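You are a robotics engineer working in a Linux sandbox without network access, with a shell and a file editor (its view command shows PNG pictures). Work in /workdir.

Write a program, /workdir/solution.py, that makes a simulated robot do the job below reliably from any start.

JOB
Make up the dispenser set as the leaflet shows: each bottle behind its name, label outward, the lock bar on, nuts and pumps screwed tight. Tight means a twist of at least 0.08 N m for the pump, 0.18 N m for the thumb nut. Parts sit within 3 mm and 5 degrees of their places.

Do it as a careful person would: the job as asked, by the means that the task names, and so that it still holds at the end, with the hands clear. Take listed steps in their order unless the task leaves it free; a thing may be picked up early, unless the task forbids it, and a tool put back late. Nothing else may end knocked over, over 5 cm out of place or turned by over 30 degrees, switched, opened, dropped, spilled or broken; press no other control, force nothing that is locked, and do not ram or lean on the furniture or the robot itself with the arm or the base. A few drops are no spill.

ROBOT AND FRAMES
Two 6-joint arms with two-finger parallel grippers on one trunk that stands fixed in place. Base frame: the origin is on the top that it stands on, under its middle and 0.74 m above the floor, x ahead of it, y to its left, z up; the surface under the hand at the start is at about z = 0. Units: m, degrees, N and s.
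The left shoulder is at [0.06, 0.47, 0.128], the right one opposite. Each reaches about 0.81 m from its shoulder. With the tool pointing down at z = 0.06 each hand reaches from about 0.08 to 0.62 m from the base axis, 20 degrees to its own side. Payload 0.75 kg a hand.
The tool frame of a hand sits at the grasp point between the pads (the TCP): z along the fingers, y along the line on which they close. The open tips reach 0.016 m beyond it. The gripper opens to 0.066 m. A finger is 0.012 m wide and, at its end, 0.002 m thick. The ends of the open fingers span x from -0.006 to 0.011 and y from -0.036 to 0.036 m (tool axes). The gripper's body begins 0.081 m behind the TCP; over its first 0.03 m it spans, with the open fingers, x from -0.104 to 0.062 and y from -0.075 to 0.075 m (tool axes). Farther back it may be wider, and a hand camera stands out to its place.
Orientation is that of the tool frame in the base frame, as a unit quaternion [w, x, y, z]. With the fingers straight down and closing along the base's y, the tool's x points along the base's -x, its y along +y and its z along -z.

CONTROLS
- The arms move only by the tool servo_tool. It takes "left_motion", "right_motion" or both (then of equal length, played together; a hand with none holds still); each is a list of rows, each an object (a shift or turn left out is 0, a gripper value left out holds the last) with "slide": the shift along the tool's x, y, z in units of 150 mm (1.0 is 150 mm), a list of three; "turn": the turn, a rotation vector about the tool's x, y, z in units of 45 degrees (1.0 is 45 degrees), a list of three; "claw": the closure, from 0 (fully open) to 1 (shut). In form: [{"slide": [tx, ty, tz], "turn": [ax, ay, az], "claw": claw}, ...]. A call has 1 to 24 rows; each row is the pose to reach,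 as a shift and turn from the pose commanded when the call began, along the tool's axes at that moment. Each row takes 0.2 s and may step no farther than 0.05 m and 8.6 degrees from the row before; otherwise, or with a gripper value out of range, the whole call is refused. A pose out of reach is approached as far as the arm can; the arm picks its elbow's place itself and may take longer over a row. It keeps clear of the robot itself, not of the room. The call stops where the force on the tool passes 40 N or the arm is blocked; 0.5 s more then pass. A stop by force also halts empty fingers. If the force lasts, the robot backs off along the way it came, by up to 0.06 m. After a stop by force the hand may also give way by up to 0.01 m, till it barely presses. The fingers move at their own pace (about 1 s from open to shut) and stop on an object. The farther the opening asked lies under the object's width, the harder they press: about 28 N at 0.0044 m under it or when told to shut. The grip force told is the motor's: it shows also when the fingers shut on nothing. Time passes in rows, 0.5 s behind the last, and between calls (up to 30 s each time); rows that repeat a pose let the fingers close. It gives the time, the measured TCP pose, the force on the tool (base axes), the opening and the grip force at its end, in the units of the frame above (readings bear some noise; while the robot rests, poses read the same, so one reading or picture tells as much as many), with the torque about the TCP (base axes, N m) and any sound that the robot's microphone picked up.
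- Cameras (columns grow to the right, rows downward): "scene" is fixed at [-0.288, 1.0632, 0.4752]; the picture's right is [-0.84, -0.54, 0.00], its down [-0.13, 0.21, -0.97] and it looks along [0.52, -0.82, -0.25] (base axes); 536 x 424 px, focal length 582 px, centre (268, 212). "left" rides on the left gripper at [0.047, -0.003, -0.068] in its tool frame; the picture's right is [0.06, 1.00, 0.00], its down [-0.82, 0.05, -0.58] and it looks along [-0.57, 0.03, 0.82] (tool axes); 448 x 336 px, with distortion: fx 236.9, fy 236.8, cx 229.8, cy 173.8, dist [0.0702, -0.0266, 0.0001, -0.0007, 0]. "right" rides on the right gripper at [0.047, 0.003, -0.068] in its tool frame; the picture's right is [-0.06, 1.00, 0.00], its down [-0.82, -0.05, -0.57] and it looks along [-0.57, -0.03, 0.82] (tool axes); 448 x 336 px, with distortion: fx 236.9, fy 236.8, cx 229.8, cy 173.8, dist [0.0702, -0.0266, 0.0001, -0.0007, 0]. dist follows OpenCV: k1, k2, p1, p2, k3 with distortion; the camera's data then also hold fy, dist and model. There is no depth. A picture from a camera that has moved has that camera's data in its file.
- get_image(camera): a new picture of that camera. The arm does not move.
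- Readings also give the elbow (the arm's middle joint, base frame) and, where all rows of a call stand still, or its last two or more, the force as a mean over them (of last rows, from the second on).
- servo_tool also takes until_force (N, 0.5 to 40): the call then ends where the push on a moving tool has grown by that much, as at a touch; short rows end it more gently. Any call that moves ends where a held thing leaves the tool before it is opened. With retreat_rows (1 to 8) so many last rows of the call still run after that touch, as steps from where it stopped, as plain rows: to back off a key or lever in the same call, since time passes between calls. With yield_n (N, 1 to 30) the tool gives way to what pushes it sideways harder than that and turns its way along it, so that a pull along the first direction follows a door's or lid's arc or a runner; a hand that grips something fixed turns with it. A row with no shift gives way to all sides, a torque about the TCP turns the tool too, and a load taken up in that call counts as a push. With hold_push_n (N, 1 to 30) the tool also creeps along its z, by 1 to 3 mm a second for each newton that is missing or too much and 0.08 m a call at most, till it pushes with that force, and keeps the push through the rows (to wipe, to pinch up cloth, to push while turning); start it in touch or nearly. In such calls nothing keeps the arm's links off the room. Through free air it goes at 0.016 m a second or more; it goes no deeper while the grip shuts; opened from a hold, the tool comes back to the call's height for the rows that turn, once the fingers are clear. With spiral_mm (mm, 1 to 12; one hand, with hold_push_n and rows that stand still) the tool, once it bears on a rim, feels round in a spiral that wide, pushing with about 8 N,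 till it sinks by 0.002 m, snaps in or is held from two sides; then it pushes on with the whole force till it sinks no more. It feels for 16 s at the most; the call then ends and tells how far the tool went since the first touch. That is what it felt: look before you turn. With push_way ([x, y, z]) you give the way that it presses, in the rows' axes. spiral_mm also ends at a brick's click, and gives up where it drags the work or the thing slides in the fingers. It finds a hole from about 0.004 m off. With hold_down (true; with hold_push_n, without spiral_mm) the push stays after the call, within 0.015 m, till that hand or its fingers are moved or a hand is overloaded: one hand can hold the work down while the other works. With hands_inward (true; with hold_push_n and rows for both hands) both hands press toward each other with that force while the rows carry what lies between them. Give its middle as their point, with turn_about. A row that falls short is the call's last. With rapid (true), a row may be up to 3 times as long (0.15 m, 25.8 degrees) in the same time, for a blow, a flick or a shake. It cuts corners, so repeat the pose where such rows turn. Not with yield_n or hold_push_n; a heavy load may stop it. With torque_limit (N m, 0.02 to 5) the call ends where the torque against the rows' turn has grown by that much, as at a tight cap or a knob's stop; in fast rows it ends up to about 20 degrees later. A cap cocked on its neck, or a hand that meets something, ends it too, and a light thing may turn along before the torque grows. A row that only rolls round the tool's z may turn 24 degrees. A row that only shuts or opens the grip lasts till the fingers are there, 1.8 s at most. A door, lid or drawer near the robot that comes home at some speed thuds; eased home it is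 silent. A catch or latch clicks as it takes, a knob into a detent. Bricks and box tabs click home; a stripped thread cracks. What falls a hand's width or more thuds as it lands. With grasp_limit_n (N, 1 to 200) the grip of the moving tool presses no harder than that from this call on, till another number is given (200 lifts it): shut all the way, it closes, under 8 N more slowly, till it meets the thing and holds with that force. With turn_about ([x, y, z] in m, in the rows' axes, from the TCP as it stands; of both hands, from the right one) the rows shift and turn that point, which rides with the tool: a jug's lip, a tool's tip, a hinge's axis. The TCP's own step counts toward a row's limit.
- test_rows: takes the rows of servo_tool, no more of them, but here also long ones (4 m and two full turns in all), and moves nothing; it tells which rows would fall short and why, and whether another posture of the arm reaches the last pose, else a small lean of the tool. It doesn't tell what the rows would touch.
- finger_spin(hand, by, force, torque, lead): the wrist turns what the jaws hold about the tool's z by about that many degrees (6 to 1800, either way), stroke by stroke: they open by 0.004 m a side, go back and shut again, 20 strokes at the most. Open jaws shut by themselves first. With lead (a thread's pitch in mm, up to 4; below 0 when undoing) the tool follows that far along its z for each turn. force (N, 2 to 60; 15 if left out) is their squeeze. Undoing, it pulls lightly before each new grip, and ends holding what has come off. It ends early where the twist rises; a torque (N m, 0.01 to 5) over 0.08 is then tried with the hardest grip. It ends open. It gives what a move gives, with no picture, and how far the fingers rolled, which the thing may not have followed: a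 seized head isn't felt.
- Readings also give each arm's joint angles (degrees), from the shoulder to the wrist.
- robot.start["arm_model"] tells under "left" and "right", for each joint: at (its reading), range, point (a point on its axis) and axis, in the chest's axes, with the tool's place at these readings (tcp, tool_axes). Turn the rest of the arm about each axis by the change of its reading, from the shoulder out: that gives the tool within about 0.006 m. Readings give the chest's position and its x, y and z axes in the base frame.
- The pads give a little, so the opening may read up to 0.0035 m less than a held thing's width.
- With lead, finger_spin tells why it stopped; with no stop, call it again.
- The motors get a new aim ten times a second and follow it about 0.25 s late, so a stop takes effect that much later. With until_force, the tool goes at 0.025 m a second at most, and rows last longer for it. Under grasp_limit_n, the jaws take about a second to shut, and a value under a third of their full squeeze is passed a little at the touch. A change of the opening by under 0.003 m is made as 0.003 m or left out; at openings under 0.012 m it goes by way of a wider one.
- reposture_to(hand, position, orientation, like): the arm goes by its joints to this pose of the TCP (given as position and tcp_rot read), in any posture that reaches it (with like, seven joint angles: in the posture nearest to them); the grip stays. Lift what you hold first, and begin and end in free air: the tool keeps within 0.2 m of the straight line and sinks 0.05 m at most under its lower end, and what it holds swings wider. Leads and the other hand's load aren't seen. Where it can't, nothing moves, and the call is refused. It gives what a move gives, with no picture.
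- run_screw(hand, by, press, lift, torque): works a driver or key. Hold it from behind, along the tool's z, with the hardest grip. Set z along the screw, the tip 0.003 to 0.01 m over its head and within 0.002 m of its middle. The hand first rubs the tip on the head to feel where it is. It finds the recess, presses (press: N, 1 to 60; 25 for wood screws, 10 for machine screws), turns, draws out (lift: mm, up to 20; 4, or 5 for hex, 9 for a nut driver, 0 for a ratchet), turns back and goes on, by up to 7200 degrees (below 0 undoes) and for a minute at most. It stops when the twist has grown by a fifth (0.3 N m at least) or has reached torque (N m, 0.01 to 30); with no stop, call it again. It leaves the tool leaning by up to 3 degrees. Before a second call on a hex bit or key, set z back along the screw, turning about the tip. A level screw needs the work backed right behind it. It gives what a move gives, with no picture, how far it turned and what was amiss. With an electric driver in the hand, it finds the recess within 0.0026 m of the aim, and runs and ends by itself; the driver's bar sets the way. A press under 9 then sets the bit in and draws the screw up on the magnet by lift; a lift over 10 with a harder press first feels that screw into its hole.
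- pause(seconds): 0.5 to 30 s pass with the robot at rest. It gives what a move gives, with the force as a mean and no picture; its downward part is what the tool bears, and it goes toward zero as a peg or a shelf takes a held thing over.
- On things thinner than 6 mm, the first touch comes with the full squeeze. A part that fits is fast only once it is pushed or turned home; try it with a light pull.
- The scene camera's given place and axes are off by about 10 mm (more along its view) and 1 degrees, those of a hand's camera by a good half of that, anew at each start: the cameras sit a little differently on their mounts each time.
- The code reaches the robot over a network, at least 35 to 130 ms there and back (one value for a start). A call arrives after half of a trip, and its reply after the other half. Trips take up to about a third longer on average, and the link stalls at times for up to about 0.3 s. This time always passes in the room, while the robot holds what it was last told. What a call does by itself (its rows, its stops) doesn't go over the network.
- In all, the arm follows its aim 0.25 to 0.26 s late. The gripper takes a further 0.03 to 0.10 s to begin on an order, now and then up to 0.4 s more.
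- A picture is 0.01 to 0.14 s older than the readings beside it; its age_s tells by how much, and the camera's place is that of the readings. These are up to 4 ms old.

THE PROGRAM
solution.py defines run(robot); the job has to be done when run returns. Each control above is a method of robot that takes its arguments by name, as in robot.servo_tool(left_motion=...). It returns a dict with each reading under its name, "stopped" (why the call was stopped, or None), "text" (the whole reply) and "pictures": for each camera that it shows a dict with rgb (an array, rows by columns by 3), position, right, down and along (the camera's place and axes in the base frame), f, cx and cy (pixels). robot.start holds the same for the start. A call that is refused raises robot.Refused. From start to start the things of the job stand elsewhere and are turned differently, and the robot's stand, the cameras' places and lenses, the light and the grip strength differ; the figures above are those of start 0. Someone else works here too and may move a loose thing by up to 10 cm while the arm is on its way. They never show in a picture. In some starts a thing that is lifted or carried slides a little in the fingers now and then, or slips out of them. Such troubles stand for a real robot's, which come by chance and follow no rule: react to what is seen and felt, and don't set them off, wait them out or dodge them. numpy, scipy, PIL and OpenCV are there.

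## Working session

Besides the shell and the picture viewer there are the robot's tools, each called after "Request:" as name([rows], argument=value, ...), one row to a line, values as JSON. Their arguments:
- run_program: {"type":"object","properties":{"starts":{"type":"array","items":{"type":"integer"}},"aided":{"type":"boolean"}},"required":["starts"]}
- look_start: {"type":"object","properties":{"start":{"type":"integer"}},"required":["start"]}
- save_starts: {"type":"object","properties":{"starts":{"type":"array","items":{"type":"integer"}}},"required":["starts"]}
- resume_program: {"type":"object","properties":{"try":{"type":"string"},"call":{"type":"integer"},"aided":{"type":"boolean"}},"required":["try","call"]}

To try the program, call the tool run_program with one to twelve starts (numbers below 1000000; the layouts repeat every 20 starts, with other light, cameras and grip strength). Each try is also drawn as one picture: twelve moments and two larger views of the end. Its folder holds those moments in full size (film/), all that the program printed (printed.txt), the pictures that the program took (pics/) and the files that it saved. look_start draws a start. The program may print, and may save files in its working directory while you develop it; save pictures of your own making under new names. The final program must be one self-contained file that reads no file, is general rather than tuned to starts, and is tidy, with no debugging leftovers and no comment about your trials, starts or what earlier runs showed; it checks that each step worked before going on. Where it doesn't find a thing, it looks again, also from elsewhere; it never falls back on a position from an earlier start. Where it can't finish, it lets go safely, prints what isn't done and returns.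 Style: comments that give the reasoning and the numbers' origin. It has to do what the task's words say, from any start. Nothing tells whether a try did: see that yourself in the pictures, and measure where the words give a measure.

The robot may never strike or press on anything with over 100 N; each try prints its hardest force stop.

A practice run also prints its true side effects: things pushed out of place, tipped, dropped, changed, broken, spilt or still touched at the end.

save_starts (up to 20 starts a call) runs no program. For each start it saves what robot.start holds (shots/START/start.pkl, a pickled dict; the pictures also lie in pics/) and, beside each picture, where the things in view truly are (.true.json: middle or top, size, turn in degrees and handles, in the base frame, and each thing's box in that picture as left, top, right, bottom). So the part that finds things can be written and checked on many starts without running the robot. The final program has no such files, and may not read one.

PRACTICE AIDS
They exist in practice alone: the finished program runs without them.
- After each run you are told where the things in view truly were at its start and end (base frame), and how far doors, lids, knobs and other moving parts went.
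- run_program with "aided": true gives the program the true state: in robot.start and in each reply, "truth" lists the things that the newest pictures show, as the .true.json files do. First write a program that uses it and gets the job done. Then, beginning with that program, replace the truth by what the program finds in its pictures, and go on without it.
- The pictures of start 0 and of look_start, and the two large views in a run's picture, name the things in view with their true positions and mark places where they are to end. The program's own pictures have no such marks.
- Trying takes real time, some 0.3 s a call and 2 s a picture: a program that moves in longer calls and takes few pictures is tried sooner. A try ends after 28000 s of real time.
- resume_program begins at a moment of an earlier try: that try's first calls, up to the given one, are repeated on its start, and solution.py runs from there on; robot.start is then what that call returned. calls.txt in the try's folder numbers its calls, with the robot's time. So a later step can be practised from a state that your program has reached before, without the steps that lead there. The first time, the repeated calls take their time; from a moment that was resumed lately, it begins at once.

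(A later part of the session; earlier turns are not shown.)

Request:
run_program(starts=[100,101,102,105,106,107])

```text
start 100: the program ran to its end; ended at 740 s after 449 calls; force stops 0; side effects: none; picture: runs/046_start100/film.png
truly, at the start (base frame, m): dispenser stand middle [0.373, 0.031, 0.064], turned -15.0 degrees; shampoo bottle middle [0.365, 0.382, 0.068], turned -88.0 degrees; conditioner bottle middle [0.465, 0.386, 0.068], turned -88.0 degrees; body wash bottle middle [0.265, 0.377, 0.068], turned -88.0 degrees; lock bar middle [0.384, -0.241, 0.024], turned -1.0 degrees; pump middle [0.291, -0.329, 0.074], turned -91.0 degrees; pump middle [0.376, -0.33, 0.074], turned -91.0 degrees; pump middle [0.461, -0.332, 0.074], turned -91.0 degrees; thumb nut middle [0.318, 0.295, 0.016], turned 2.0 degrees; thumb nut middle [0.418, 0.299, 0.016], turned 2.0 degrees; blue pump tray middle [0.383, -0.286, 0.047], turned -91.0 degrees; blue bottle tray middle [0.366, 0.347, 0.007], turned -88.0 degrees; dispenser leaflet middle [0.691, -0.036, 0.133], turned -85.0 degrees
truly, at the end (base frame, m): dispenser stand middle [0.226, 0.001, 0.064], turned 10.0 degrees; shampoo bottle middle [0.161, -0.01, 0.074], turned 10.0 degrees; conditioner bottle middle [0.226, 0.001, 0.074], turned 9.0 degrees; body wash bottle middle [0.291, 0.013, 0.074], turned 11.0 degrees; lock bar middle [0.225, 0.002, 0.112], turned 10.0 degrees; pump middle [0.291, -0.329, 0.074], turned -91.0 degrees; pump middle [0.376, -0.33, 0.074], turned -91.0 degrees; pump middle [0.461, -0.332, 0.074], turned -91.0 degrees; thumb nut middle [0.346, 0.023, 0.125], turned 51.0 degrees; thumb nut middle [0.106, -0.02, 0.125], turned -126.0 degrees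; blue pump tray middle [0.383, -0.286, 0.047], turned -91.0 degrees; blue bottle tray middle [0.366, 0.347, 0.007], turned -88.0 degrees; spindle middle [0.295, 0.64, 0.056], turned 0.0 degrees; dispenser leaflet middle [0.691, -0.036, 0.133], turned -85.0 degrees; divider middle [0.185, 0.643, 0.044], turned -90.0 degrees; spindle middle [0.295, 0.69, 0.056], turned 0.0 degrees
Gave up, as the pump is no longer where it was seen. Not done: the pump of the shampoo bottle, the pump of the conditioner bottle, the pump of the body wash bottle.

start 101: the program ran to its end; ended at 1227 s after 730 calls; force stops 0; side effects: none; picture: runs/046_start101/film.png
truly, at the start (base frame, m): dispenser stand middle [0.319, 0.011, 0.064], turned -6.0 degrees; shampoo bottle middle [0.38, 0.36, 0.068], turned -92.0 degrees; conditioner bottle middle [0.48, 0.356, 0.068], turned -92.0 degrees; body wash bottle middle [0.28, 0.364, 0.068], turned -92.0 degrees; lock bar middle [0.377, -0.172, 0.024], turned -8.0 degrees; pump middle [0.274, -0.249, 0.074], turned -98.0 degrees; pump middle [0.358, -0.26, 0.074], turned -98.0 degrees; pump middle [0.443, -0.271, 0.074], turned -98.0 degrees; thumb nut middle [0.327, 0.277, 0.016], turned -2.0 degrees; thumb nut middle [0.427, 0.273, 0.016], turned -2.0 degrees; blue pump tray middle [0.371, -0.216, 0.047], turned -98.0 degrees; blue bottle tray middle [0.379, 0.325, 0.007], turned -92.0 degrees; dispenser leaflet middle [0.684, 0.057, 0.133], turned -91.0 degrees
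truly, at the end (base frame, m): dispenser stand middle [0.222, 0.002, 0.064], turned 13.0 degrees; shampoo bottle middle [0.158, -0.013, 0.074], turned 11.0 degrees; conditioner bottle middle [0.222, 0.002, 0.074], turned 11.0 degrees; body wash bottle middle [0.286, 0.016, 0.074], turned 14.0 degrees; lock bar middle [0.223, 0.001, 0.112], turned 13.0 degrees; pump middle [0.219, -0.004, 0.1], turned -31.0 degrees; pump middle [0.358, -0.26, 0.074], turned -98.0 degrees; pump middle [0.158, -0.02, 0.1], turned 0.0 degrees; thumb nut middle [0.341, 0.029, 0.125], turned -55.0 degrees; thumb nut middle [0.104, -0.026, 0.125], turned -78.0 degrees; blue pump tray middle [0.371, -0.216, 0.047], turned -98.0 degrees; blue bottle tray middle [0.379, 0.325, 0.007], turned -92.0 degrees; spindle middle [0.295, 0.64, 0.056], turned 0.0 degrees; divider middle [0.185, 0.643, 0.044], turned -90.0 degrees; spindle middle [0.295, 0.69, 0.056], turned 0.0 degrees; divider middle [0.185, 0.691, 0.044], turned -90.0 degrees
Gave up, as the pump is no longer where it was seen. Not done: the pump of the body wash bottle.

start 102: the program ran to its end; ended at 787 s after 473 calls; force stops 0; side effects: none; picture: runs/046_start102/film.png
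truly, at the start (base frame, m): dispenser stand middle [0.334, 0.048, 0.064], turned 0.0 degrees; shampoo bottle middle [0.345, 0.354, 0.068], turned -80.0 degrees; conditioner bottle middle [0.443, 0.37, 0.068], turned -80.0 degrees; body wash bottle middle [0.246, 0.337, 0.068], turned -80.0 degrees; lock bar middle [0.37, -0.178, 0.024], turned -7.0 degrees; pump middle [0.268, -0.256, 0.074], turned -97.0 degrees; pump middle [0.353, -0.267, 0.074], turned -97.0 degrees; pump middle [0.437, -0.277, 0.074], turned -97.0 degrees; thumb nut middle [0.31, 0.261, 0.016], turned 10.0 degrees; thumb nut middle [0.408, 0.278, 0.016], turned 10.0 degrees; blue pump tray middle [0.365, -0.223, 0.047], turned -97.0 degrees; blue bottle tray middle [0.35, 0.319, 0.007], turned -80.0 degrees; dispenser leaflet middle [0.698, -0.009, 0.133], turned -83.0 degrees
truly, at the end (base frame, m): dispenser stand middle [0.225, 0.011, 0.064], turned 14.0 degrees; shampoo bottle middle [0.161, -0.005, 0.074], turned 14.0 degrees; conditioner bottle middle [0.225, 0.012, 0.074], turned 13.0 degrees; body wash bottle middle [0.289, 0.028, 0.074], turned 14.0 degrees; lock bar middle [0.225, 0.012, 0.112], turned 14.0 degrees; pump middle [0.268, -0.256, 0.074], turned -97.0 degrees; pump middle [0.353, -0.267, 0.074], turned -97.0 degrees; pump middle [0.437, -0.277, 0.074], turned -97.0 degrees; thumb nut middle [0.344, 0.041, 0.125], turned -61.0 degrees; thumb nut middle [0.107, -0.018, 0.125], turned -111.0 degrees; blue pump tray middle [0.365, -0.223, 0.047], turned -97.0 degrees; blue bottle tray middle [0.35, 0.319, 0.007], turned -80.0 degrees; spindle middle [0.295, 0.64, 0.056], turned 0.0 degrees; dispenser leaflet middle [0.698, -0.009, 0.133], turned -83.0 degrees;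 divider middle [0.185, 0.643, 0.044], turned -90.0 degrees; spindle middle [0.295, 0.69, 0.056], turned 0.0 degrees
Gave up, as the pump is no longer where it was seen. Not done: the pump of the shampoo bottle, the pump of the conditioner bottle, the pump of the body wash bottle.

start 105: the program ran to its end; ended at 430 s after 287 calls; force stops 0; side effects: none; picture: runs/046_start105/film.png
truly, at the start (base frame, m): dispenser stand middle [0.327, 0.06, 0.064], turned 169.0 degrees; shampoo bottle middle [0.361, 0.368, 0.068], turned -97.0 degrees; conditioner bottle middle [0.46, 0.357, 0.068], turned -97.0 degrees; body wash bottle middle [0.261, 0.38, 0.068], turned -97.0 degrees; lock bar middle [0.371, -0.197, 0.024], turned -8.0 degrees; pump middle [0.268, -0.273, 0.074], turned -98.0 degrees; pump middle [0.352, -0.285, 0.074], turned -98.0 degrees; pump middle [0.436, -0.297, 0.074], turned -98.0 degrees; thumb nut middle [0.301, 0.29, 0.016], turned -7.0 degrees; thumb nut middle [0.4, 0.278, 0.016], turned -7.0 degrees; blue bottle tray middle [0.357, 0.334, 0.007], turned -97.0 degrees; blue pump tray middle [0.365, -0.241, 0.047], turned -98.0 degrees; dispenser leaflet middle [0.673, -0.012, 0.133], turned -93.0 degrees; spindle middle [0.295, 0.64, 0.056], turned 0.0 degrees
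truly, at the end (base frame, m): dispenser stand middle [0.234, -0.002, 0.064], turned -169.0 degrees; shampoo bottle middle [0.299, 0.012, 0.074], turned -169.0 degrees; conditioner bottle middle [0.234, -0.002, 0.074], turned -168.0 degrees; body wash bottle middle [0.169, -0.016, 0.074], turned -169.0 degrees; lock bar middle [0.235, -0.003, 0.112], turned 11.0 degrees; pump middle [0.268, -0.273, 0.074], turned -98.0 degrees; pump middle [0.352, -0.285, 0.074], turned -98.0 degrees; pump middle [0.436, -0.297, 0.074], turned -98.0 degrees; thumb nut middle [0.301, 0.29, 0.016], turned -7.0 degrees; thumb nut middle [0.385, 0.296, 0.019], turned 85.0 degrees; blue pump tray middle [0.365, -0.241, 0.047], turned -98.0 degrees; blue bottle tray middle [0.357, 0.334, 0.007], turned -97.0 degrees; spindle middle [0.295, 0.64, 0.056], turned 0.0 degrees
Gave up, as a thumb nut was not found. Not done: the first thumb nut, the second thumb nut, the pump of the shampoo bottle, the pump of the conditioner bottle, the pump of the body wash bottle.

start 106: the program ran to its end; ended at 976 s after 571 calls; force stops 0; side effects: none; picture: runs/046_start106/film.png
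truly, at the start (base frame, m): dispenser stand middle [0.381, 0.096, 0.064], turned 20.0 degrees; shampoo bottle middle [0.381, 0.37, 0.068], turned -102.0 degrees; conditioner bottle middle [0.479, 0.349, 0.068], turned -102.0 degrees; body wash bottle middle [0.283, 0.391, 0.068], turned -102.0 degrees; lock bar middle [0.375, -0.207, 0.024], turned -2.0 degrees; pump middle [0.28, -0.293, 0.074], turned -92.0 degrees; pump middle [0.365, -0.297, 0.074], turned -92.0 degrees; pump middle [0.45, -0.3, 0.074], turned -92.0 degrees; thumb nut middle [0.315, 0.297, 0.016], turned -12.0 degrees; thumb nut middle [0.412, 0.276, 0.016], turned -12.0 degrees; blue pump tray middle [0.373, -0.252, 0.047], turned -92.0 degrees; blue bottle tray middle [0.374, 0.336, 0.007], turned -102.0 degrees; dispenser leaflet middle [0.674, 0.136, 0.133], turned -92.0 degrees
truly, at the end (base frame, m): dispenser stand middle [0.228, 0.015, 0.064], turned 13.0 degrees; shampoo bottle middle [0.163, 0.0, 0.074], turned 11.0 degrees; conditioner bottle middle [0.229, 0.015, 0.074], turned 13.0 degrees; body wash bottle middle [0.291, 0.03, 0.074], turned 13.0 degrees; lock bar middle [0.228, 0.016, 0.112], turned 13.0 degrees; pump middle [0.163, -0.006, 0.1], turned -1.0 degrees; pump middle [0.365, -0.297, 0.074], turned -92.0 degrees; pump middle [0.45, -0.3, 0.074], turned -92.0 degrees; thumb nut middle [0.347, 0.042, 0.125], turned -74.0 degrees; thumb nut middle [0.109, -0.012, 0.125], turned -106.0 degrees; blue pump tray middle [0.373, -0.252, 0.047], turned -92.0 degrees; blue bottle tray middle [0.374, 0.336, 0.007], turned -102.0 degrees; spindle middle [0.295, 0.64, 0.056], turned 0.0 degrees; divider middle [0.185, 0.643, 0.044], turned -90.0 degrees; dispenser leaflet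 middle [0.674, 0.136, 0.133], turned -92.0 degrees; spindle middle [0.295, 0.69, 0.056], turned 0.0 degrees
Gave up, as the pump is no longer where it was seen. Not done: the pump of the conditioner bottle, the pump of the body wash bottle.

start 107: the program ran to its end; ended at 1208 s after 716 calls; force stops 0; side effects: none; picture: runs/046_start107/film.png
truly, at the start (base frame, m): dispenser stand middle [0.379, -0.006, 0.064], turned 142.0 degrees; shampoo bottle middle [0.355, 0.347, 0.068], turned -86.0 degrees; conditioner bottle middle [0.455, 0.354, 0.068], turned -86.0 degrees; body wash bottle middle [0.255, 0.339, 0.068], turned -86.0 degrees; lock bar middle [0.382, -0.245, 0.024], turned -6.0 degrees; pump middle [0.281, -0.325, 0.074], turned -96.0 degrees; pump middle [0.366, -0.334, 0.074], turned -96.0 degrees; pump middle [0.45, -0.343, 0.074], turned -96.0 degrees; thumb nut middle [0.311, 0.258, 0.016], turned 4.0 degrees; thumb nut middle [0.411, 0.265, 0.016], turned 4.0 degrees; blue pump tray middle [0.377, -0.29, 0.047], turned -96.0 degrees; blue bottle tray middle [0.358, 0.312, 0.007], turned -86.0 degrees; dispenser leaflet middle [0.679, 0.115, 0.133], turned -92.0 degrees
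truly, at the end (base frame, m): dispenser stand middle [0.212, 0.004, 0.064], turned -167.0 degrees; shampoo bottle middle [0.277, 0.018, 0.074], turned -169.0 degrees; conditioner bottle middle [0.212, 0.004, 0.074], turned -169.0 degrees; body wash bottle middle [0.148, -0.011, 0.074], turned -169.0 degrees; lock bar middle [0.213, 0.003, 0.112], turned 13.0 degrees; pump middle [0.212, 0.01, 0.1], turned 179.0 degrees; pump middle [0.148, -0.004, 0.1], turned -179.0 degrees; pump middle [0.278, 0.025, 0.1], turned 172.0 degrees; thumb nut middle [0.093, -0.023, 0.125], turned -55.0 degrees; thumb nut middle [0.331, 0.031, 0.125], turned -61.0 degrees; blue pump tray middle [0.377, -0.29, 0.047], turned -96.0 degrees; blue bottle tray middle [0.358, 0.312, 0.007], turned -86.0 degrees; dispenser leaflet middle [0.679, 0.115, 0.133], turned -92.0 degrees
The dispenser set is made up.
```

```bash
cd /workdir; ls; ls dev; wc -l dev/s*.py; ls runs | tail -12
```

```text
build.py
dev
pics
replay.py
runs
shots
solution.py
start0
tmp
bundle.py
dbg.py
devlog.py
e1.py
e10.py
e11.py
e12.py
e13.py
e14.py
e2.py
e3.py
e4.py
e5.py
e6.py
e7.py
e8.py
e9.py
geo.py
kin0.py
p2.py
p3.py
p4.py
p5.py
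p6.py
probe_lib.py
s00_head.py
s10_shapes.py
s20_view.py
s30_parts.py
s40_belief.py
s50_arm.py
s60_scene.py
s70_moves.py
s80_stand.py
s84_hands.py
s86_bottles.py
s88_bar.py
s90_nuts.py
s95_job.py
t1.py
t2.py
    91 dev/s00_head.py
   181 dev/s10_shapes.py
   212 dev/s20_view.py
    79 dev/s30_parts.py
   110 dev/s40_belief.py
   353 dev/s50_arm.py
   173 dev/s60_scene.py
    53 dev/s70_moves.py
   166 dev/s80_stand.py
   183 dev/s84_hands.py
    80 dev/s86_bottles.py
    33 dev/s88_bar.py
   250 dev/s90_nuts.py
    73 dev/s95_job.py
  2037 total
040_start3
041_start3
042_start9
043_start9
044_start3
045_start3
046_start100
046_start101
046_start102
046_start105
046_start106
046_start107
```

```bash
cd /workdir; cat dev/s00_head.py dev/s10_shapes.py dev/s20_view.py
```

```text
"""Make up the dispenser set."""
import itertools
import re

import cv2
import numpy as np
from scipy.spatial.transform import Rotation

MM = 0.001
DEG = np.pi / 180
UP = np.array([0.0, 0.0, 1.0])


class Trouble(Exception):
    """A step did not work out; the caller may try it again."""


# ---------------------------------------------------------------- poses (4 x 4)

def mm(*values):
    return np.array(values, float) * MM


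def pose(shift=(0, 0, 0), turn=(0, 0, 0)):
    """The pose with this origin and this rotation vector (radians)."""
    T = np.eye(4)
    T[:3, :3] = cv2.Rodrigues(np.array(turn, float))[0]
    T[:3, 3] = shift
    return T


def upright(x, y, z, yaw):
    return pose((x, y, z), (0, 0, yaw))


def inverse(T):
    back = np.eye(4)
    back[:3, :3] = T[:3, :3].T
    back[:3, 3] = -T[:3, :3].T @ T[:3, 3]
    return back


def carry(T, points):
    return np.asarray(points, float) @ T[:3, :3].T + T[:3, 3]


def six(T):
    """Shift and rotation vector of a pose, as six numbers."""
    return np.r_[T[:3, 3], Rotation.from_matrix(T[:3, :3]).as_rotvec()]


def unsix(v):
    return pose(v[:3], v[3:])


def adjoint(T):
    """Takes a small motion (shift, turn) given in frame T into T's parent frame."""
    R, (x, y, z) = T[:3, :3], T[:3, 3]
    A = np.zeros((6, 6))
    A[:3, :3] = A[3:, 3:] = R
    A[:3, 3:] = np.array([[0, -z, y], [z, 0, -x], [-y, x, 0]]) @ R
    return A


def spread_of(shift, turn):
    """Covariance of a pose from its deviations in mm and degrees, one or three of each."""
    return np.diag(np.r_[np.ones(3) * shift * MM, np.ones(3) * turn * DEG] ** 2)


def yaw_of(T):
    return np.arctan2(T[1, 0], T[0, 0])


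def tilt_of(T):
    return np.arccos(np.clip(T[2, 2], -1, 1))


def wrap(angle, period=2 * np.pi):
    return (angle + period / 2) % period - period / 2


def heading_of(v):
    return np.arctan2(v[1], v[0])


def length(v):
    return float(np.linalg.norm(v))


def unit(v):
    return np.asarray(v, float) / (length(v) + 1e-12)


# ---------------------------------------------------------------- shapes
# A shape gives the edges that it shows to an eye, as rows of point, tangent and
# the direction in which the picture has to get darker across it (0 if either),
# tells which points it hides from that eye, and has a skin of points about 5 mm
# apart, by which the hands keep clear of it.

def spaced(low, high, step=5 * MM):
    return np.linspace(low, high, int(np.ceil((high - low) / step)) + 1)


def stroke(a, b, dark=(0, 0, 0)):
    a, b = np.array(a, float), np.array(b, float)
    count = max(2, int(length(b - a) / (0.7 * MM)))
    rows = np.empty((count, 9))
    rows[:, :3] = a + np.outer((np.arange(count) + 0.5) / count, b - a)
    rows[:, 3:6] = (b - a) / count
    rows[:, 6:] = dark
    return rows


def circle(x, y, z, radius, dark=0):
    """A level circle; dark is 1 where its inside is the darker, -1 its outside."""
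    count = max(24, int(2 * np.pi * radius / (0.7 * MM)))
    a = np.arange(count) * 2 * np.pi / count
    out = np.c_[np.cos(a), np.sin(a), 0 * a]
    along = np.cross(UP, out) * 2 * np.pi * radius / count
    return np.c_[out * radius + (x, y, z), along, -dark * out]


def outline(corners, dark=0):
    """A closed line through the corners, with dark as for a circle."""
    corners = np.array(corners, float)
    middle = corners.mean(0)
    return np.vstack([stroke(a, b, dark * unit(middle - (a + b) / 2))
                      for a, b in zip(corners, np.roll(corners, -1, 0))])


class Mark:
    """Edges on a face, seen only from the side that the face looks to."""

    def __init__(self, rows, facing=UP):
        self.rows, self.facing = rows, np.array(facing, float)
        self.skin = np.empty((0, 3))

    def edges(self, eye):
        sight = eye - self.rows[:, :3]
        # Under 7 degrees of slant a face's edges run together in the picture.
        return self.rows[sight @ self.facing > 0.12 * np.linalg.norm(sight, axis=1)]

    def hides(self, eye, points):
        return np.zeros(len(points), bool)


class Block:
    """A box. With rounded edges only its outline shows sharply."""

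    def __init__(self, low, high, rounding=0.0, sunk=0.0):
        self.low, self.high = np.array(low, float), np.array(high, float)
        self.rounding = rounding
        self.sunk = sunk        # marks this deep under the top are still in sight
        grid = np.array(list(itertools.product(*map(spaced, self.low, self.high))))
        self.skin = grid[((grid == self.low) | (grid == self.high)).any(1)]

    def edges(self, eye):
        found = [np.empty((0, 9))]
        r = self.rounding
        ends = (self.low + r, self.high - r)
        for k in range(3):
            i, j = (k + 1) % 3, (k + 2) % 3
            for si, sj in itertools.product((0, 1), repeat=2):
                a = ends[0].copy()
                a[i], a[j] = ends[si][i], ends[sj][j]
                b = a.copy()
                b[k] = ends[1][k]
                out = np.zeros(3)
                out[i], out[j] = 2 * si - 1, 2 * sj - 1
                sight = eye - a
                seen = int(sight[i] * out[i] > r) + int(sight[j] * out[j] > r)
                if seen == 0 or (r and seen == 2):
                    continue
                if r:
                    sight[k] = 0
                    side = unit(np.cross(np.eye(3)[k], sight))
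                    side *= np.sign(side @ out)
                    a, b = a + r * side, b + r * side
                found.append(stroke(a, b))
        return np.vstack(found)

    def hides(self, eye, points):
        shrink = 0.3 * MM + 0.3 * self.rounding
        with np.errstate(divide="ignore", invalid="ignore"):
            t0 = (self.low + shrink - eye) / (points - eye)
            t1 = (self.high - shrink - self.sunk * UP - eye) / (points - eye)
        enter, leave = np.minimum(t0, t1).max(1), np.maximum(t0, t1).min(1)
        return (enter < leave) & (enter < 1) & (leave > 0)


class Plate(Block):
    """A box with upright holes, each given as x and radius, along its middle line."""

    def __init__(self, low, high, rounding, holes):
        super().__init__(low, high, rounding)
        self.holes = holes
        self.rims = [circle(x, 0, self.high[2], radius) for x, radius in holes]

    def edges(self, eye):
        return np.vstack([super().edges(eye)] + self.rims)

    def hides(self, eye, points):
        hidden, ray = super().hides(eye, points), points - eye
        with np.errstate(divide="ignore", invalid="ignore"):
            crossings = [eye + ray * np.minimum((z - eye[2]) / ray[:, 2:], 1)
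                         for z in (self.low[2], self.high[2])]
        for x, radius in self.holes:
            off = [np.hypot(at[:, 0] - x, at[:, 1]) for at in crossings]
            hidden &= np.maximum(*off) > radius
        return hidden


class Rod:
    """An upright cylinder; rims names the end circles that show as edges."""

    def __init__(self, x, y, radius, foot, top, rims=("foot", "top"), dark=0):
        self.at, self.radius = np.array([x, y]), radius
        self.foot, self.top, self.dark = foot, top, dark
        self.rims = [circle(x, y, getattr(self, rim), radius) for rim in rims]
        self.skin = np.vstack([circle(x, y, z, radius)[::6, :3] for z in spaced(foot, top)])

    def edges(self, eye):
        found = [np.empty((0, 9))] + self.rims
        sight = eye[:2] - self.at
        if length(sight) > 1.5 * self.radius:
            for sign in (-1, 1):
                a = np.arctan2(sight[1], sight[0]) + sign * np.arccos(self.radius / length(sight))
                out = np.array([np.cos(a), np.sin(a), 0])
                x, y = self.at + self.radius * out[:2]
                found.append(stroke((x, y, self.foot), (x, y, self.top), -self.dark * out))
        return np.vstack(found)

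    def hides(self, eye, points):
        ray, start = points - eye, eye[:2] - self.at
        a = (ray[:, :2] ** 2).sum(1) + 1e-12
        b = ray[:, :2] @ start
        room = b * b - a * (start @ start - (self.radius - 0.2 * MM) ** 2)
        root = np.sqrt(np.maximum(room, 0))
        with np.errstate(divide="ignore", invalid="ignore"):
            t0 = (self.foot + 0.1 * MM - eye[2]) / ray[:, 2]
            t1 = (self.top - 0.1 * MM - eye[2]) / ray[:, 2]
        enter = np.maximum((-b - root) / a, np.minimum(t0, t1))
        leave = np.minimum((-b + root) / a, np.maximum(t0, t1))
        return (room > 0) & (enter < leave) & (enter < 1) & (leave > 0)


class Group:
    """Shapes that stand together at a pose. With shows off they only hide."""

    def __init__(self, shapes, at=None, shows=True):
        self.shapes, self.shows = list(shapes), shows
        self.at = np.eye(4) if at is None else at
        self.back = inverse(self.at)

    @property
    def skin(self):
        return carry(self.at, np.vstack([shape.skin for shape in self.shapes]))

    def edges(self, eye):
        if not self.shows:
            return np.empty((0, 9))
        eye = carry(self.back, eye)
        rows = np.vstack([shape.edges(eye) for shape in self.shapes])
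        turn = self.at[:3, :3].T
        return np.c_[carry(self.at, rows[:, :3]), rows[:, 3:6] @ turn, rows[:, 6:] @ turn]

    def hides(self, eye, points):
        eye, points = carry(self.back, eye), carry(self.back, points)
        hidden = np.zeros(len(points), bool)
        for shape in self.shapes:
            hidden |= shape.hides(eye, points)
        return hidden


# ---------------------------------------------------------------- pictures

class Fit:
    """A shape's pose in the camera's frame, and how well the picture bears it out."""

    def __init__(self, at, info, match, count):
        self.at = at            # pose of the shape
        self.info = info        # inverse covariance from the edges, in the shape's axes
        self.match = match      # share of the edges in view that were found
        self.count = count      # edge points in view, one every 3 px


class View:
    """One picture, and the fitting of shapes to its edges."""

    def __init__(self, picture):
        self.rgb = np.ascontiguousarray(picture["rgb"]).astype(np.float32)
        self.height, self.width = self.rgb.shape[:2]
        self.f = np.array([picture["f"], picture.get("fy", picture["f"])])
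        self.centre = np.array([picture["cx"], picture["cy"]])
        self.dist = np.array(picture.get("dist", np.zeros(5)), float)
        axes = np.array([picture["right"], picture["down"], picture["along"]]).T
        self.told = pose(picture["position"], Rotation.from_matrix(axes).as_rotvec())
        self.free = np.ones((self.height, self.width), bool)
        self.free[:2] = self.free[-2:] = self.free[:, :2] = self.free[:, -2:] = False
        # Brightness and two colour differences. Shadows hardly change the latter,
        # so those count for more.
        mix = np.array([[1 / 3, 1 / 3, 1 / 3], [1.0, -1.0, 0], [0.5, 0.5, -1.0]], np.float32)
        self.tones = cv2.GaussianBlur(self.rgb @ mix.T, (0, 0), 0.6)
        self.maps = {}
        self.hue, self.saturation, self.brightness = self.colours()

    def colours(self):
        """Hue and saturation from the logarithms of red and blue over green, which shade
        leaves alone. The cast is taken out by the wooden top, which is at 0.11, -0.27."""
        soft = cv2.GaussianBlur(self.rgb, (0, 0), 1.2)
        red, blue = (np.log((soft[..., k] + 5) / (soft[..., 1] + 5)) for k in (0, 2))
        brightness = soft.mean(2)
        top = (np.abs(red - 0.11) < 0.15) & (np.abs(blue + 0.27) < 0.16) & (brightness > 60)
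        if top.mean() > 0.08:
            red, blue = red - np.median(red[top]) + 0.11, blue - np.median(blue[top]) - 0.27
        return np.degrees(np.arctan2(-blue, red)), np.hypot(red, blue), brightness

    def coloured(self, colour):
        """Which pixels have one of the COLOURS."""
        values = self.hue, self.saturation, self.brightness
        return np.all([(low <= v) & (v < high) for v, (low, high) in zip(values, COLOURS[colour])], axis=0)

    def share(self, colour, points):
        """Which share of those points that are in view has this colour, and how many are."""
        pixels, shown = self.in_view(points)
        i = np.rint(pixels[shown]).astype(int)
        return self.coloured(colour)[i[:, 1], i[:, 0]].sum() / max(len(i), 1), len(i)

    def redness(self, points):
        """The mean logarithm of red over green at those points that are in view."""
        pixels, shown = self.in_view(points)
        i = np.rint(pixels[shown]).astype(int)
        red = (self.saturation * np.cos(self.hue * DEG))[i[:, 1], i[:, 0]]
        return red.mean() if len(red) else np.nan

    def cover(self, points):
        """Leave out the part of the picture that the hull of these points takes up."""
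        mask = np.zeros(self.free.shape, np.uint8)
        cv2.fillConvexPoly(mask, cv2.convexHull(self.project(points).astype(np.int32)), 1)
        self.free &= cv2.dilate(mask, np.ones((5, 5), np.uint8)) == 0

    def project(self, points):
        points = np.asarray(points, float)
        u = points[..., :2] / np.maximum(points[..., 2:], 1e-4)
        r2 = np.minimum((u * u).sum(-1, keepdims=True), 2.0)
        return u * (1 + self.dist[0] * r2 + self.dist[1] * r2 * r2) * self.f + self.centre

    def ray(self, pixels):
        """Directions (z = 1) in the camera's frame through these pixels."""
        bent = (np.asarray(pixels, float) - self.centre) / self.f
        u = bent
        for _ in range(5):
            r2 = (u * u).sum(-1, keepdims=True)
            u = bent / (1 + self.dist[0] * r2 + self.dist[1] * r2 * r2)
        return np.concatenate([u, np.ones_like(u[..., :1])], -1)

    def in_view(self, points):
        """Pixels of these points, and which of them the picture shows."""
        pixels = self.project(points)
        i = np.clip(np.rint(pixels), 0, (self.width - 1, self.height - 1)).astype(int)
        return pixels, self.free[i[..., 1], i[..., 0]] & (np.asarray(points)[..., 2] > 0.02)

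    def visible_edges(self, shape, at, spacing=3.0):
        """The shape's edge points in view, about spacing px apart: their rows, pixels,
        normals in the picture, and the sign of the brightness step along those."""
        eye = inverse(at)[:3, 3]
        rows = shape.edges(eye)
        pixels, shown = self.in_view(carry(at, rows[:, :3]))
        rows, pixels = rows[shown], pixels[shown]
        step = self.project(carry(at, rows[:, :3] + rows[:, 3:6])) - pixels
        size = np.linalg.norm(step, axis=1) + 1e-9
        keep = np.diff(np.floor(np.cumsum(np.minimum(size, spacing)) / spacing), prepend=0) > 0
        keep[keep] = ~shape.hides(eye, rows[keep, :3])
        rows, pixels, step = rows[keep], pixels[keep], step[keep] / size[keep, None]
        normals = np.c_[-step[:, 1], step[:, 0]]
        darker = self.project(carry(at, rows[:, :3] + 1e-4 * rows[:, 6:])) - pixels
        return rows, pixels, normals, -np.sign(np.round((darker * normals).sum(1), 6))

    def steps(self, pixels, normals, signs, reach):
        """Edges met along each normal within reach px: their offsets and how clear
        they are (0 to 1), with 0 where there is no peak."""
        t = np.arange(-reach - 2, reach + 3, dtype=float)
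        tangents = np.c_[normals[:, 1], -normals[:, 0]]
        profile = 0
        for side in (-1.5, 0, 1.5):     # the mean along the edge lessens the grain
            grid = (pixels + side * tangents)[:, None] + t[None, :, None] * normals[:, None]
            grid = grid.astype(np.float32)
            profile = profile + cv2.remap(self.tones, grid, None, cv2.INTER_LINEAR,
                                          borderMode=cv2.BORDER_REPLICATE) / 3
        slope = profile[:, 2:] - profile[:, :-2]
        size = np.linalg.norm(slope, axis=2)
        before, here, after = size[:, :-2], size[:, 1:-1], size[:, 2:]
        peak = (here >= before) & (here > after)
        offset = t[2:-2] + 0.5 * (before - after) / np.minimum(before - 2 * here + after, -1e-6)
        # Contrast is taken against the brightness there, so edges in shadow count too.
        contrast = here / (profile[:, 2:-2, 0] + 25)
        clear = peak * contrast ** 2 / (contrast ** 2 + 0.06 ** 2)
        clear[slope[:, 1:-1, 0] * signs[:, None] < 0] *= 0.15
        return np.where(peak, offset, 0), clear

    def fit(self, shape, at, spread, reach=8, expected=None):
        """Fit the shape from the pose at. spread is the covariance of the expected pose
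        (shift, turn in the shape's axes), reach how many px an edge may be off."""
        expected = at if expected is None else expected
        prior = np.linalg.inv(spread)
        info, match, count = np.zeros((6, 6)), 0.0, 0
        widths = [w for w in (12, 8, 5.5, 4, 3, 2, 1.4) if w <= reach * 0.6] + [1.0, 0.8]
        for width in widths:
            rows, pixels, normals, signs = self.visible_edges(shape, at)
            count = len(rows)
            if count < 8:
                return Fit(at, np.zeros((6, 6)), 0.0, count)
            offset, clear = self.steps(pixels, normals, signs, int(2 * width + 1.5))
            points = rows[:, :3]
            seen = carry(at, points)
            # How each edge point moves along its normal as the shape shifts and turns.
            pull = normals * self.f / seen[:, 2:]
            pull = np.c_[pull, -(pull * seen[:, :2]).sum(1) / seen[:, 2]] @ at[:3, :3]
            J = np.c_[pull, np.cross(points, pull)]
            astray = six(inverse(expected) @ at)
            move = np.zeros(6)
            for _ in range(4):
                # Each point is drawn to the edges near it, by their clearness; the
                # constant stands for "none of these".
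                near = clear * np.exp(-0.5 * ((offset - (J @ move)[:, None]) / width) ** 2)
                total = near.sum(1)
                aim = (near * offset).sum(1) / (total + 1e-9)
                # Neighbouring points share their errors: each counts as 1.5 widths off.
                weight = total / (total + 0.25) / (1.5 * width) ** 2
                info = J.T @ (weight[:, None] * J)
                move = np.linalg.solve(info + prior, J.T @ (weight * aim) - prior @ astray)
            at = at @ unsix(move)
            match = float(near.max(1).mean())
        return Fit(at, info, match, count)

    def edge_maps(self, slack):
        """How clear an edge lies within slack px of each pixel: maps 0 to 15 for the
        directions in which it gets brighter, 16 to 23 for either sense."""
        if slack not in self.maps:
            soft = cv2.GaussianBlur(self.tones, (0, 0), 1.0)
            gx, gy = (cv2.Sobel(soft, cv2.CV_32F, *d) / (4 * (soft[..., :1] + 25))
                      for d in ((1, 0), (0, 1)))
            whole = (gx * gx + gy * gy).sum(2) + 1e-9
            clear = whole / (whole + 0.05 ** 2) * self.free
            disc = cv2.getStructuringElement(cv2.MORPH_ELLIPSE, (2 * slack + 1,) * 2)
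            maps = np.zeros((24, self.height, self.width), np.float32)
            for k in range(8):
                slope = gx * np.float32(np.cos(k * np.pi / 8)) + gy * np.float32(np.sin(k * np.pi / 8))
                answer = clear * ((slope * slope).sum(2) / whole) ** 6
                for i, part in ((k, slope[..., 0] > 0), (k + 8, slope[..., 0] <= 0)):
                    maps[i] = cv2.GaussianBlur(cv2.dilate(answer * part, disc), (0, 0), slack / 2)
                maps[16 + k] = np.maximum(maps[k], maps[k + 8])
            # Clutter answers in all directions alike, and so gains nothing.
            self.maps[slack] = (maps - 0.8 * maps[16:].mean(0) - 0.05) * self.free
        return self.maps[slack]

    def search(self, shape, trials, slack=4, best=6):
        """Try the shape at each pose of trials, moved by each of the shifts (camera axes)
        that go with it. Returns the best few poses that differ from each other."""
        maps, found = self.edge_maps(slack), []
        for at, shifts in trials:
            shifts, eye = np.asarray(shifts, np.float32), inverse(at)[:3, 3]
            rows = shape.edges(eye)
            rows = rows[::len(rows) // 200 + 1]
            rows = rows[~shape.hides(eye, rows[:, :3])]
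            points = carry(at, rows[:, :3]).astype(np.float32) + shifts[:, None]
            pixels, shown = self.in_view(points)
            # An edge's normal in the picture is that of the plane through it and the eye.
            normal = np.cross(points, (rows[:, 3:6] @ at[:3, :3].T).astype(np.float32))
            darker = (normal * (rows[:, 6:] @ at[:3, :3].T)).sum(2)
            k = np.rint(np.arctan2(normal[..., 1], normal[..., 0]) * 8 / np.pi).astype(int)
            k = np.where(rows[:, 6:].any(1), (k + 8 * (darker > 0)) % 16, 16 + k % 8)
            i = np.clip(np.rint(pixels), 0, (self.width - 1, self.height - 1)).astype(int)
            score = (maps[k, i[..., 1], i[..., 0]] * shown).sum(1) / max(len(rows), 1)
            found += [(score[j], shifts[j], at) for j in np.argsort(-score)[:2 * best]]
        chosen = []
        for _, shift, at in sorted(found, key=lambda item: -item[0])[:400]:
            at = pose(shift) @ at
            apart = (six(inverse(other) @ at) for other in chosen)
            if all(length(d[:3]) > 0.008 * slack * length(at[:3, 3]) or length(d[3:]) > 12 * DEG for d in apart):
                chosen.append(at)
                if len(chosen) == best:
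                    break
        return chosen
```

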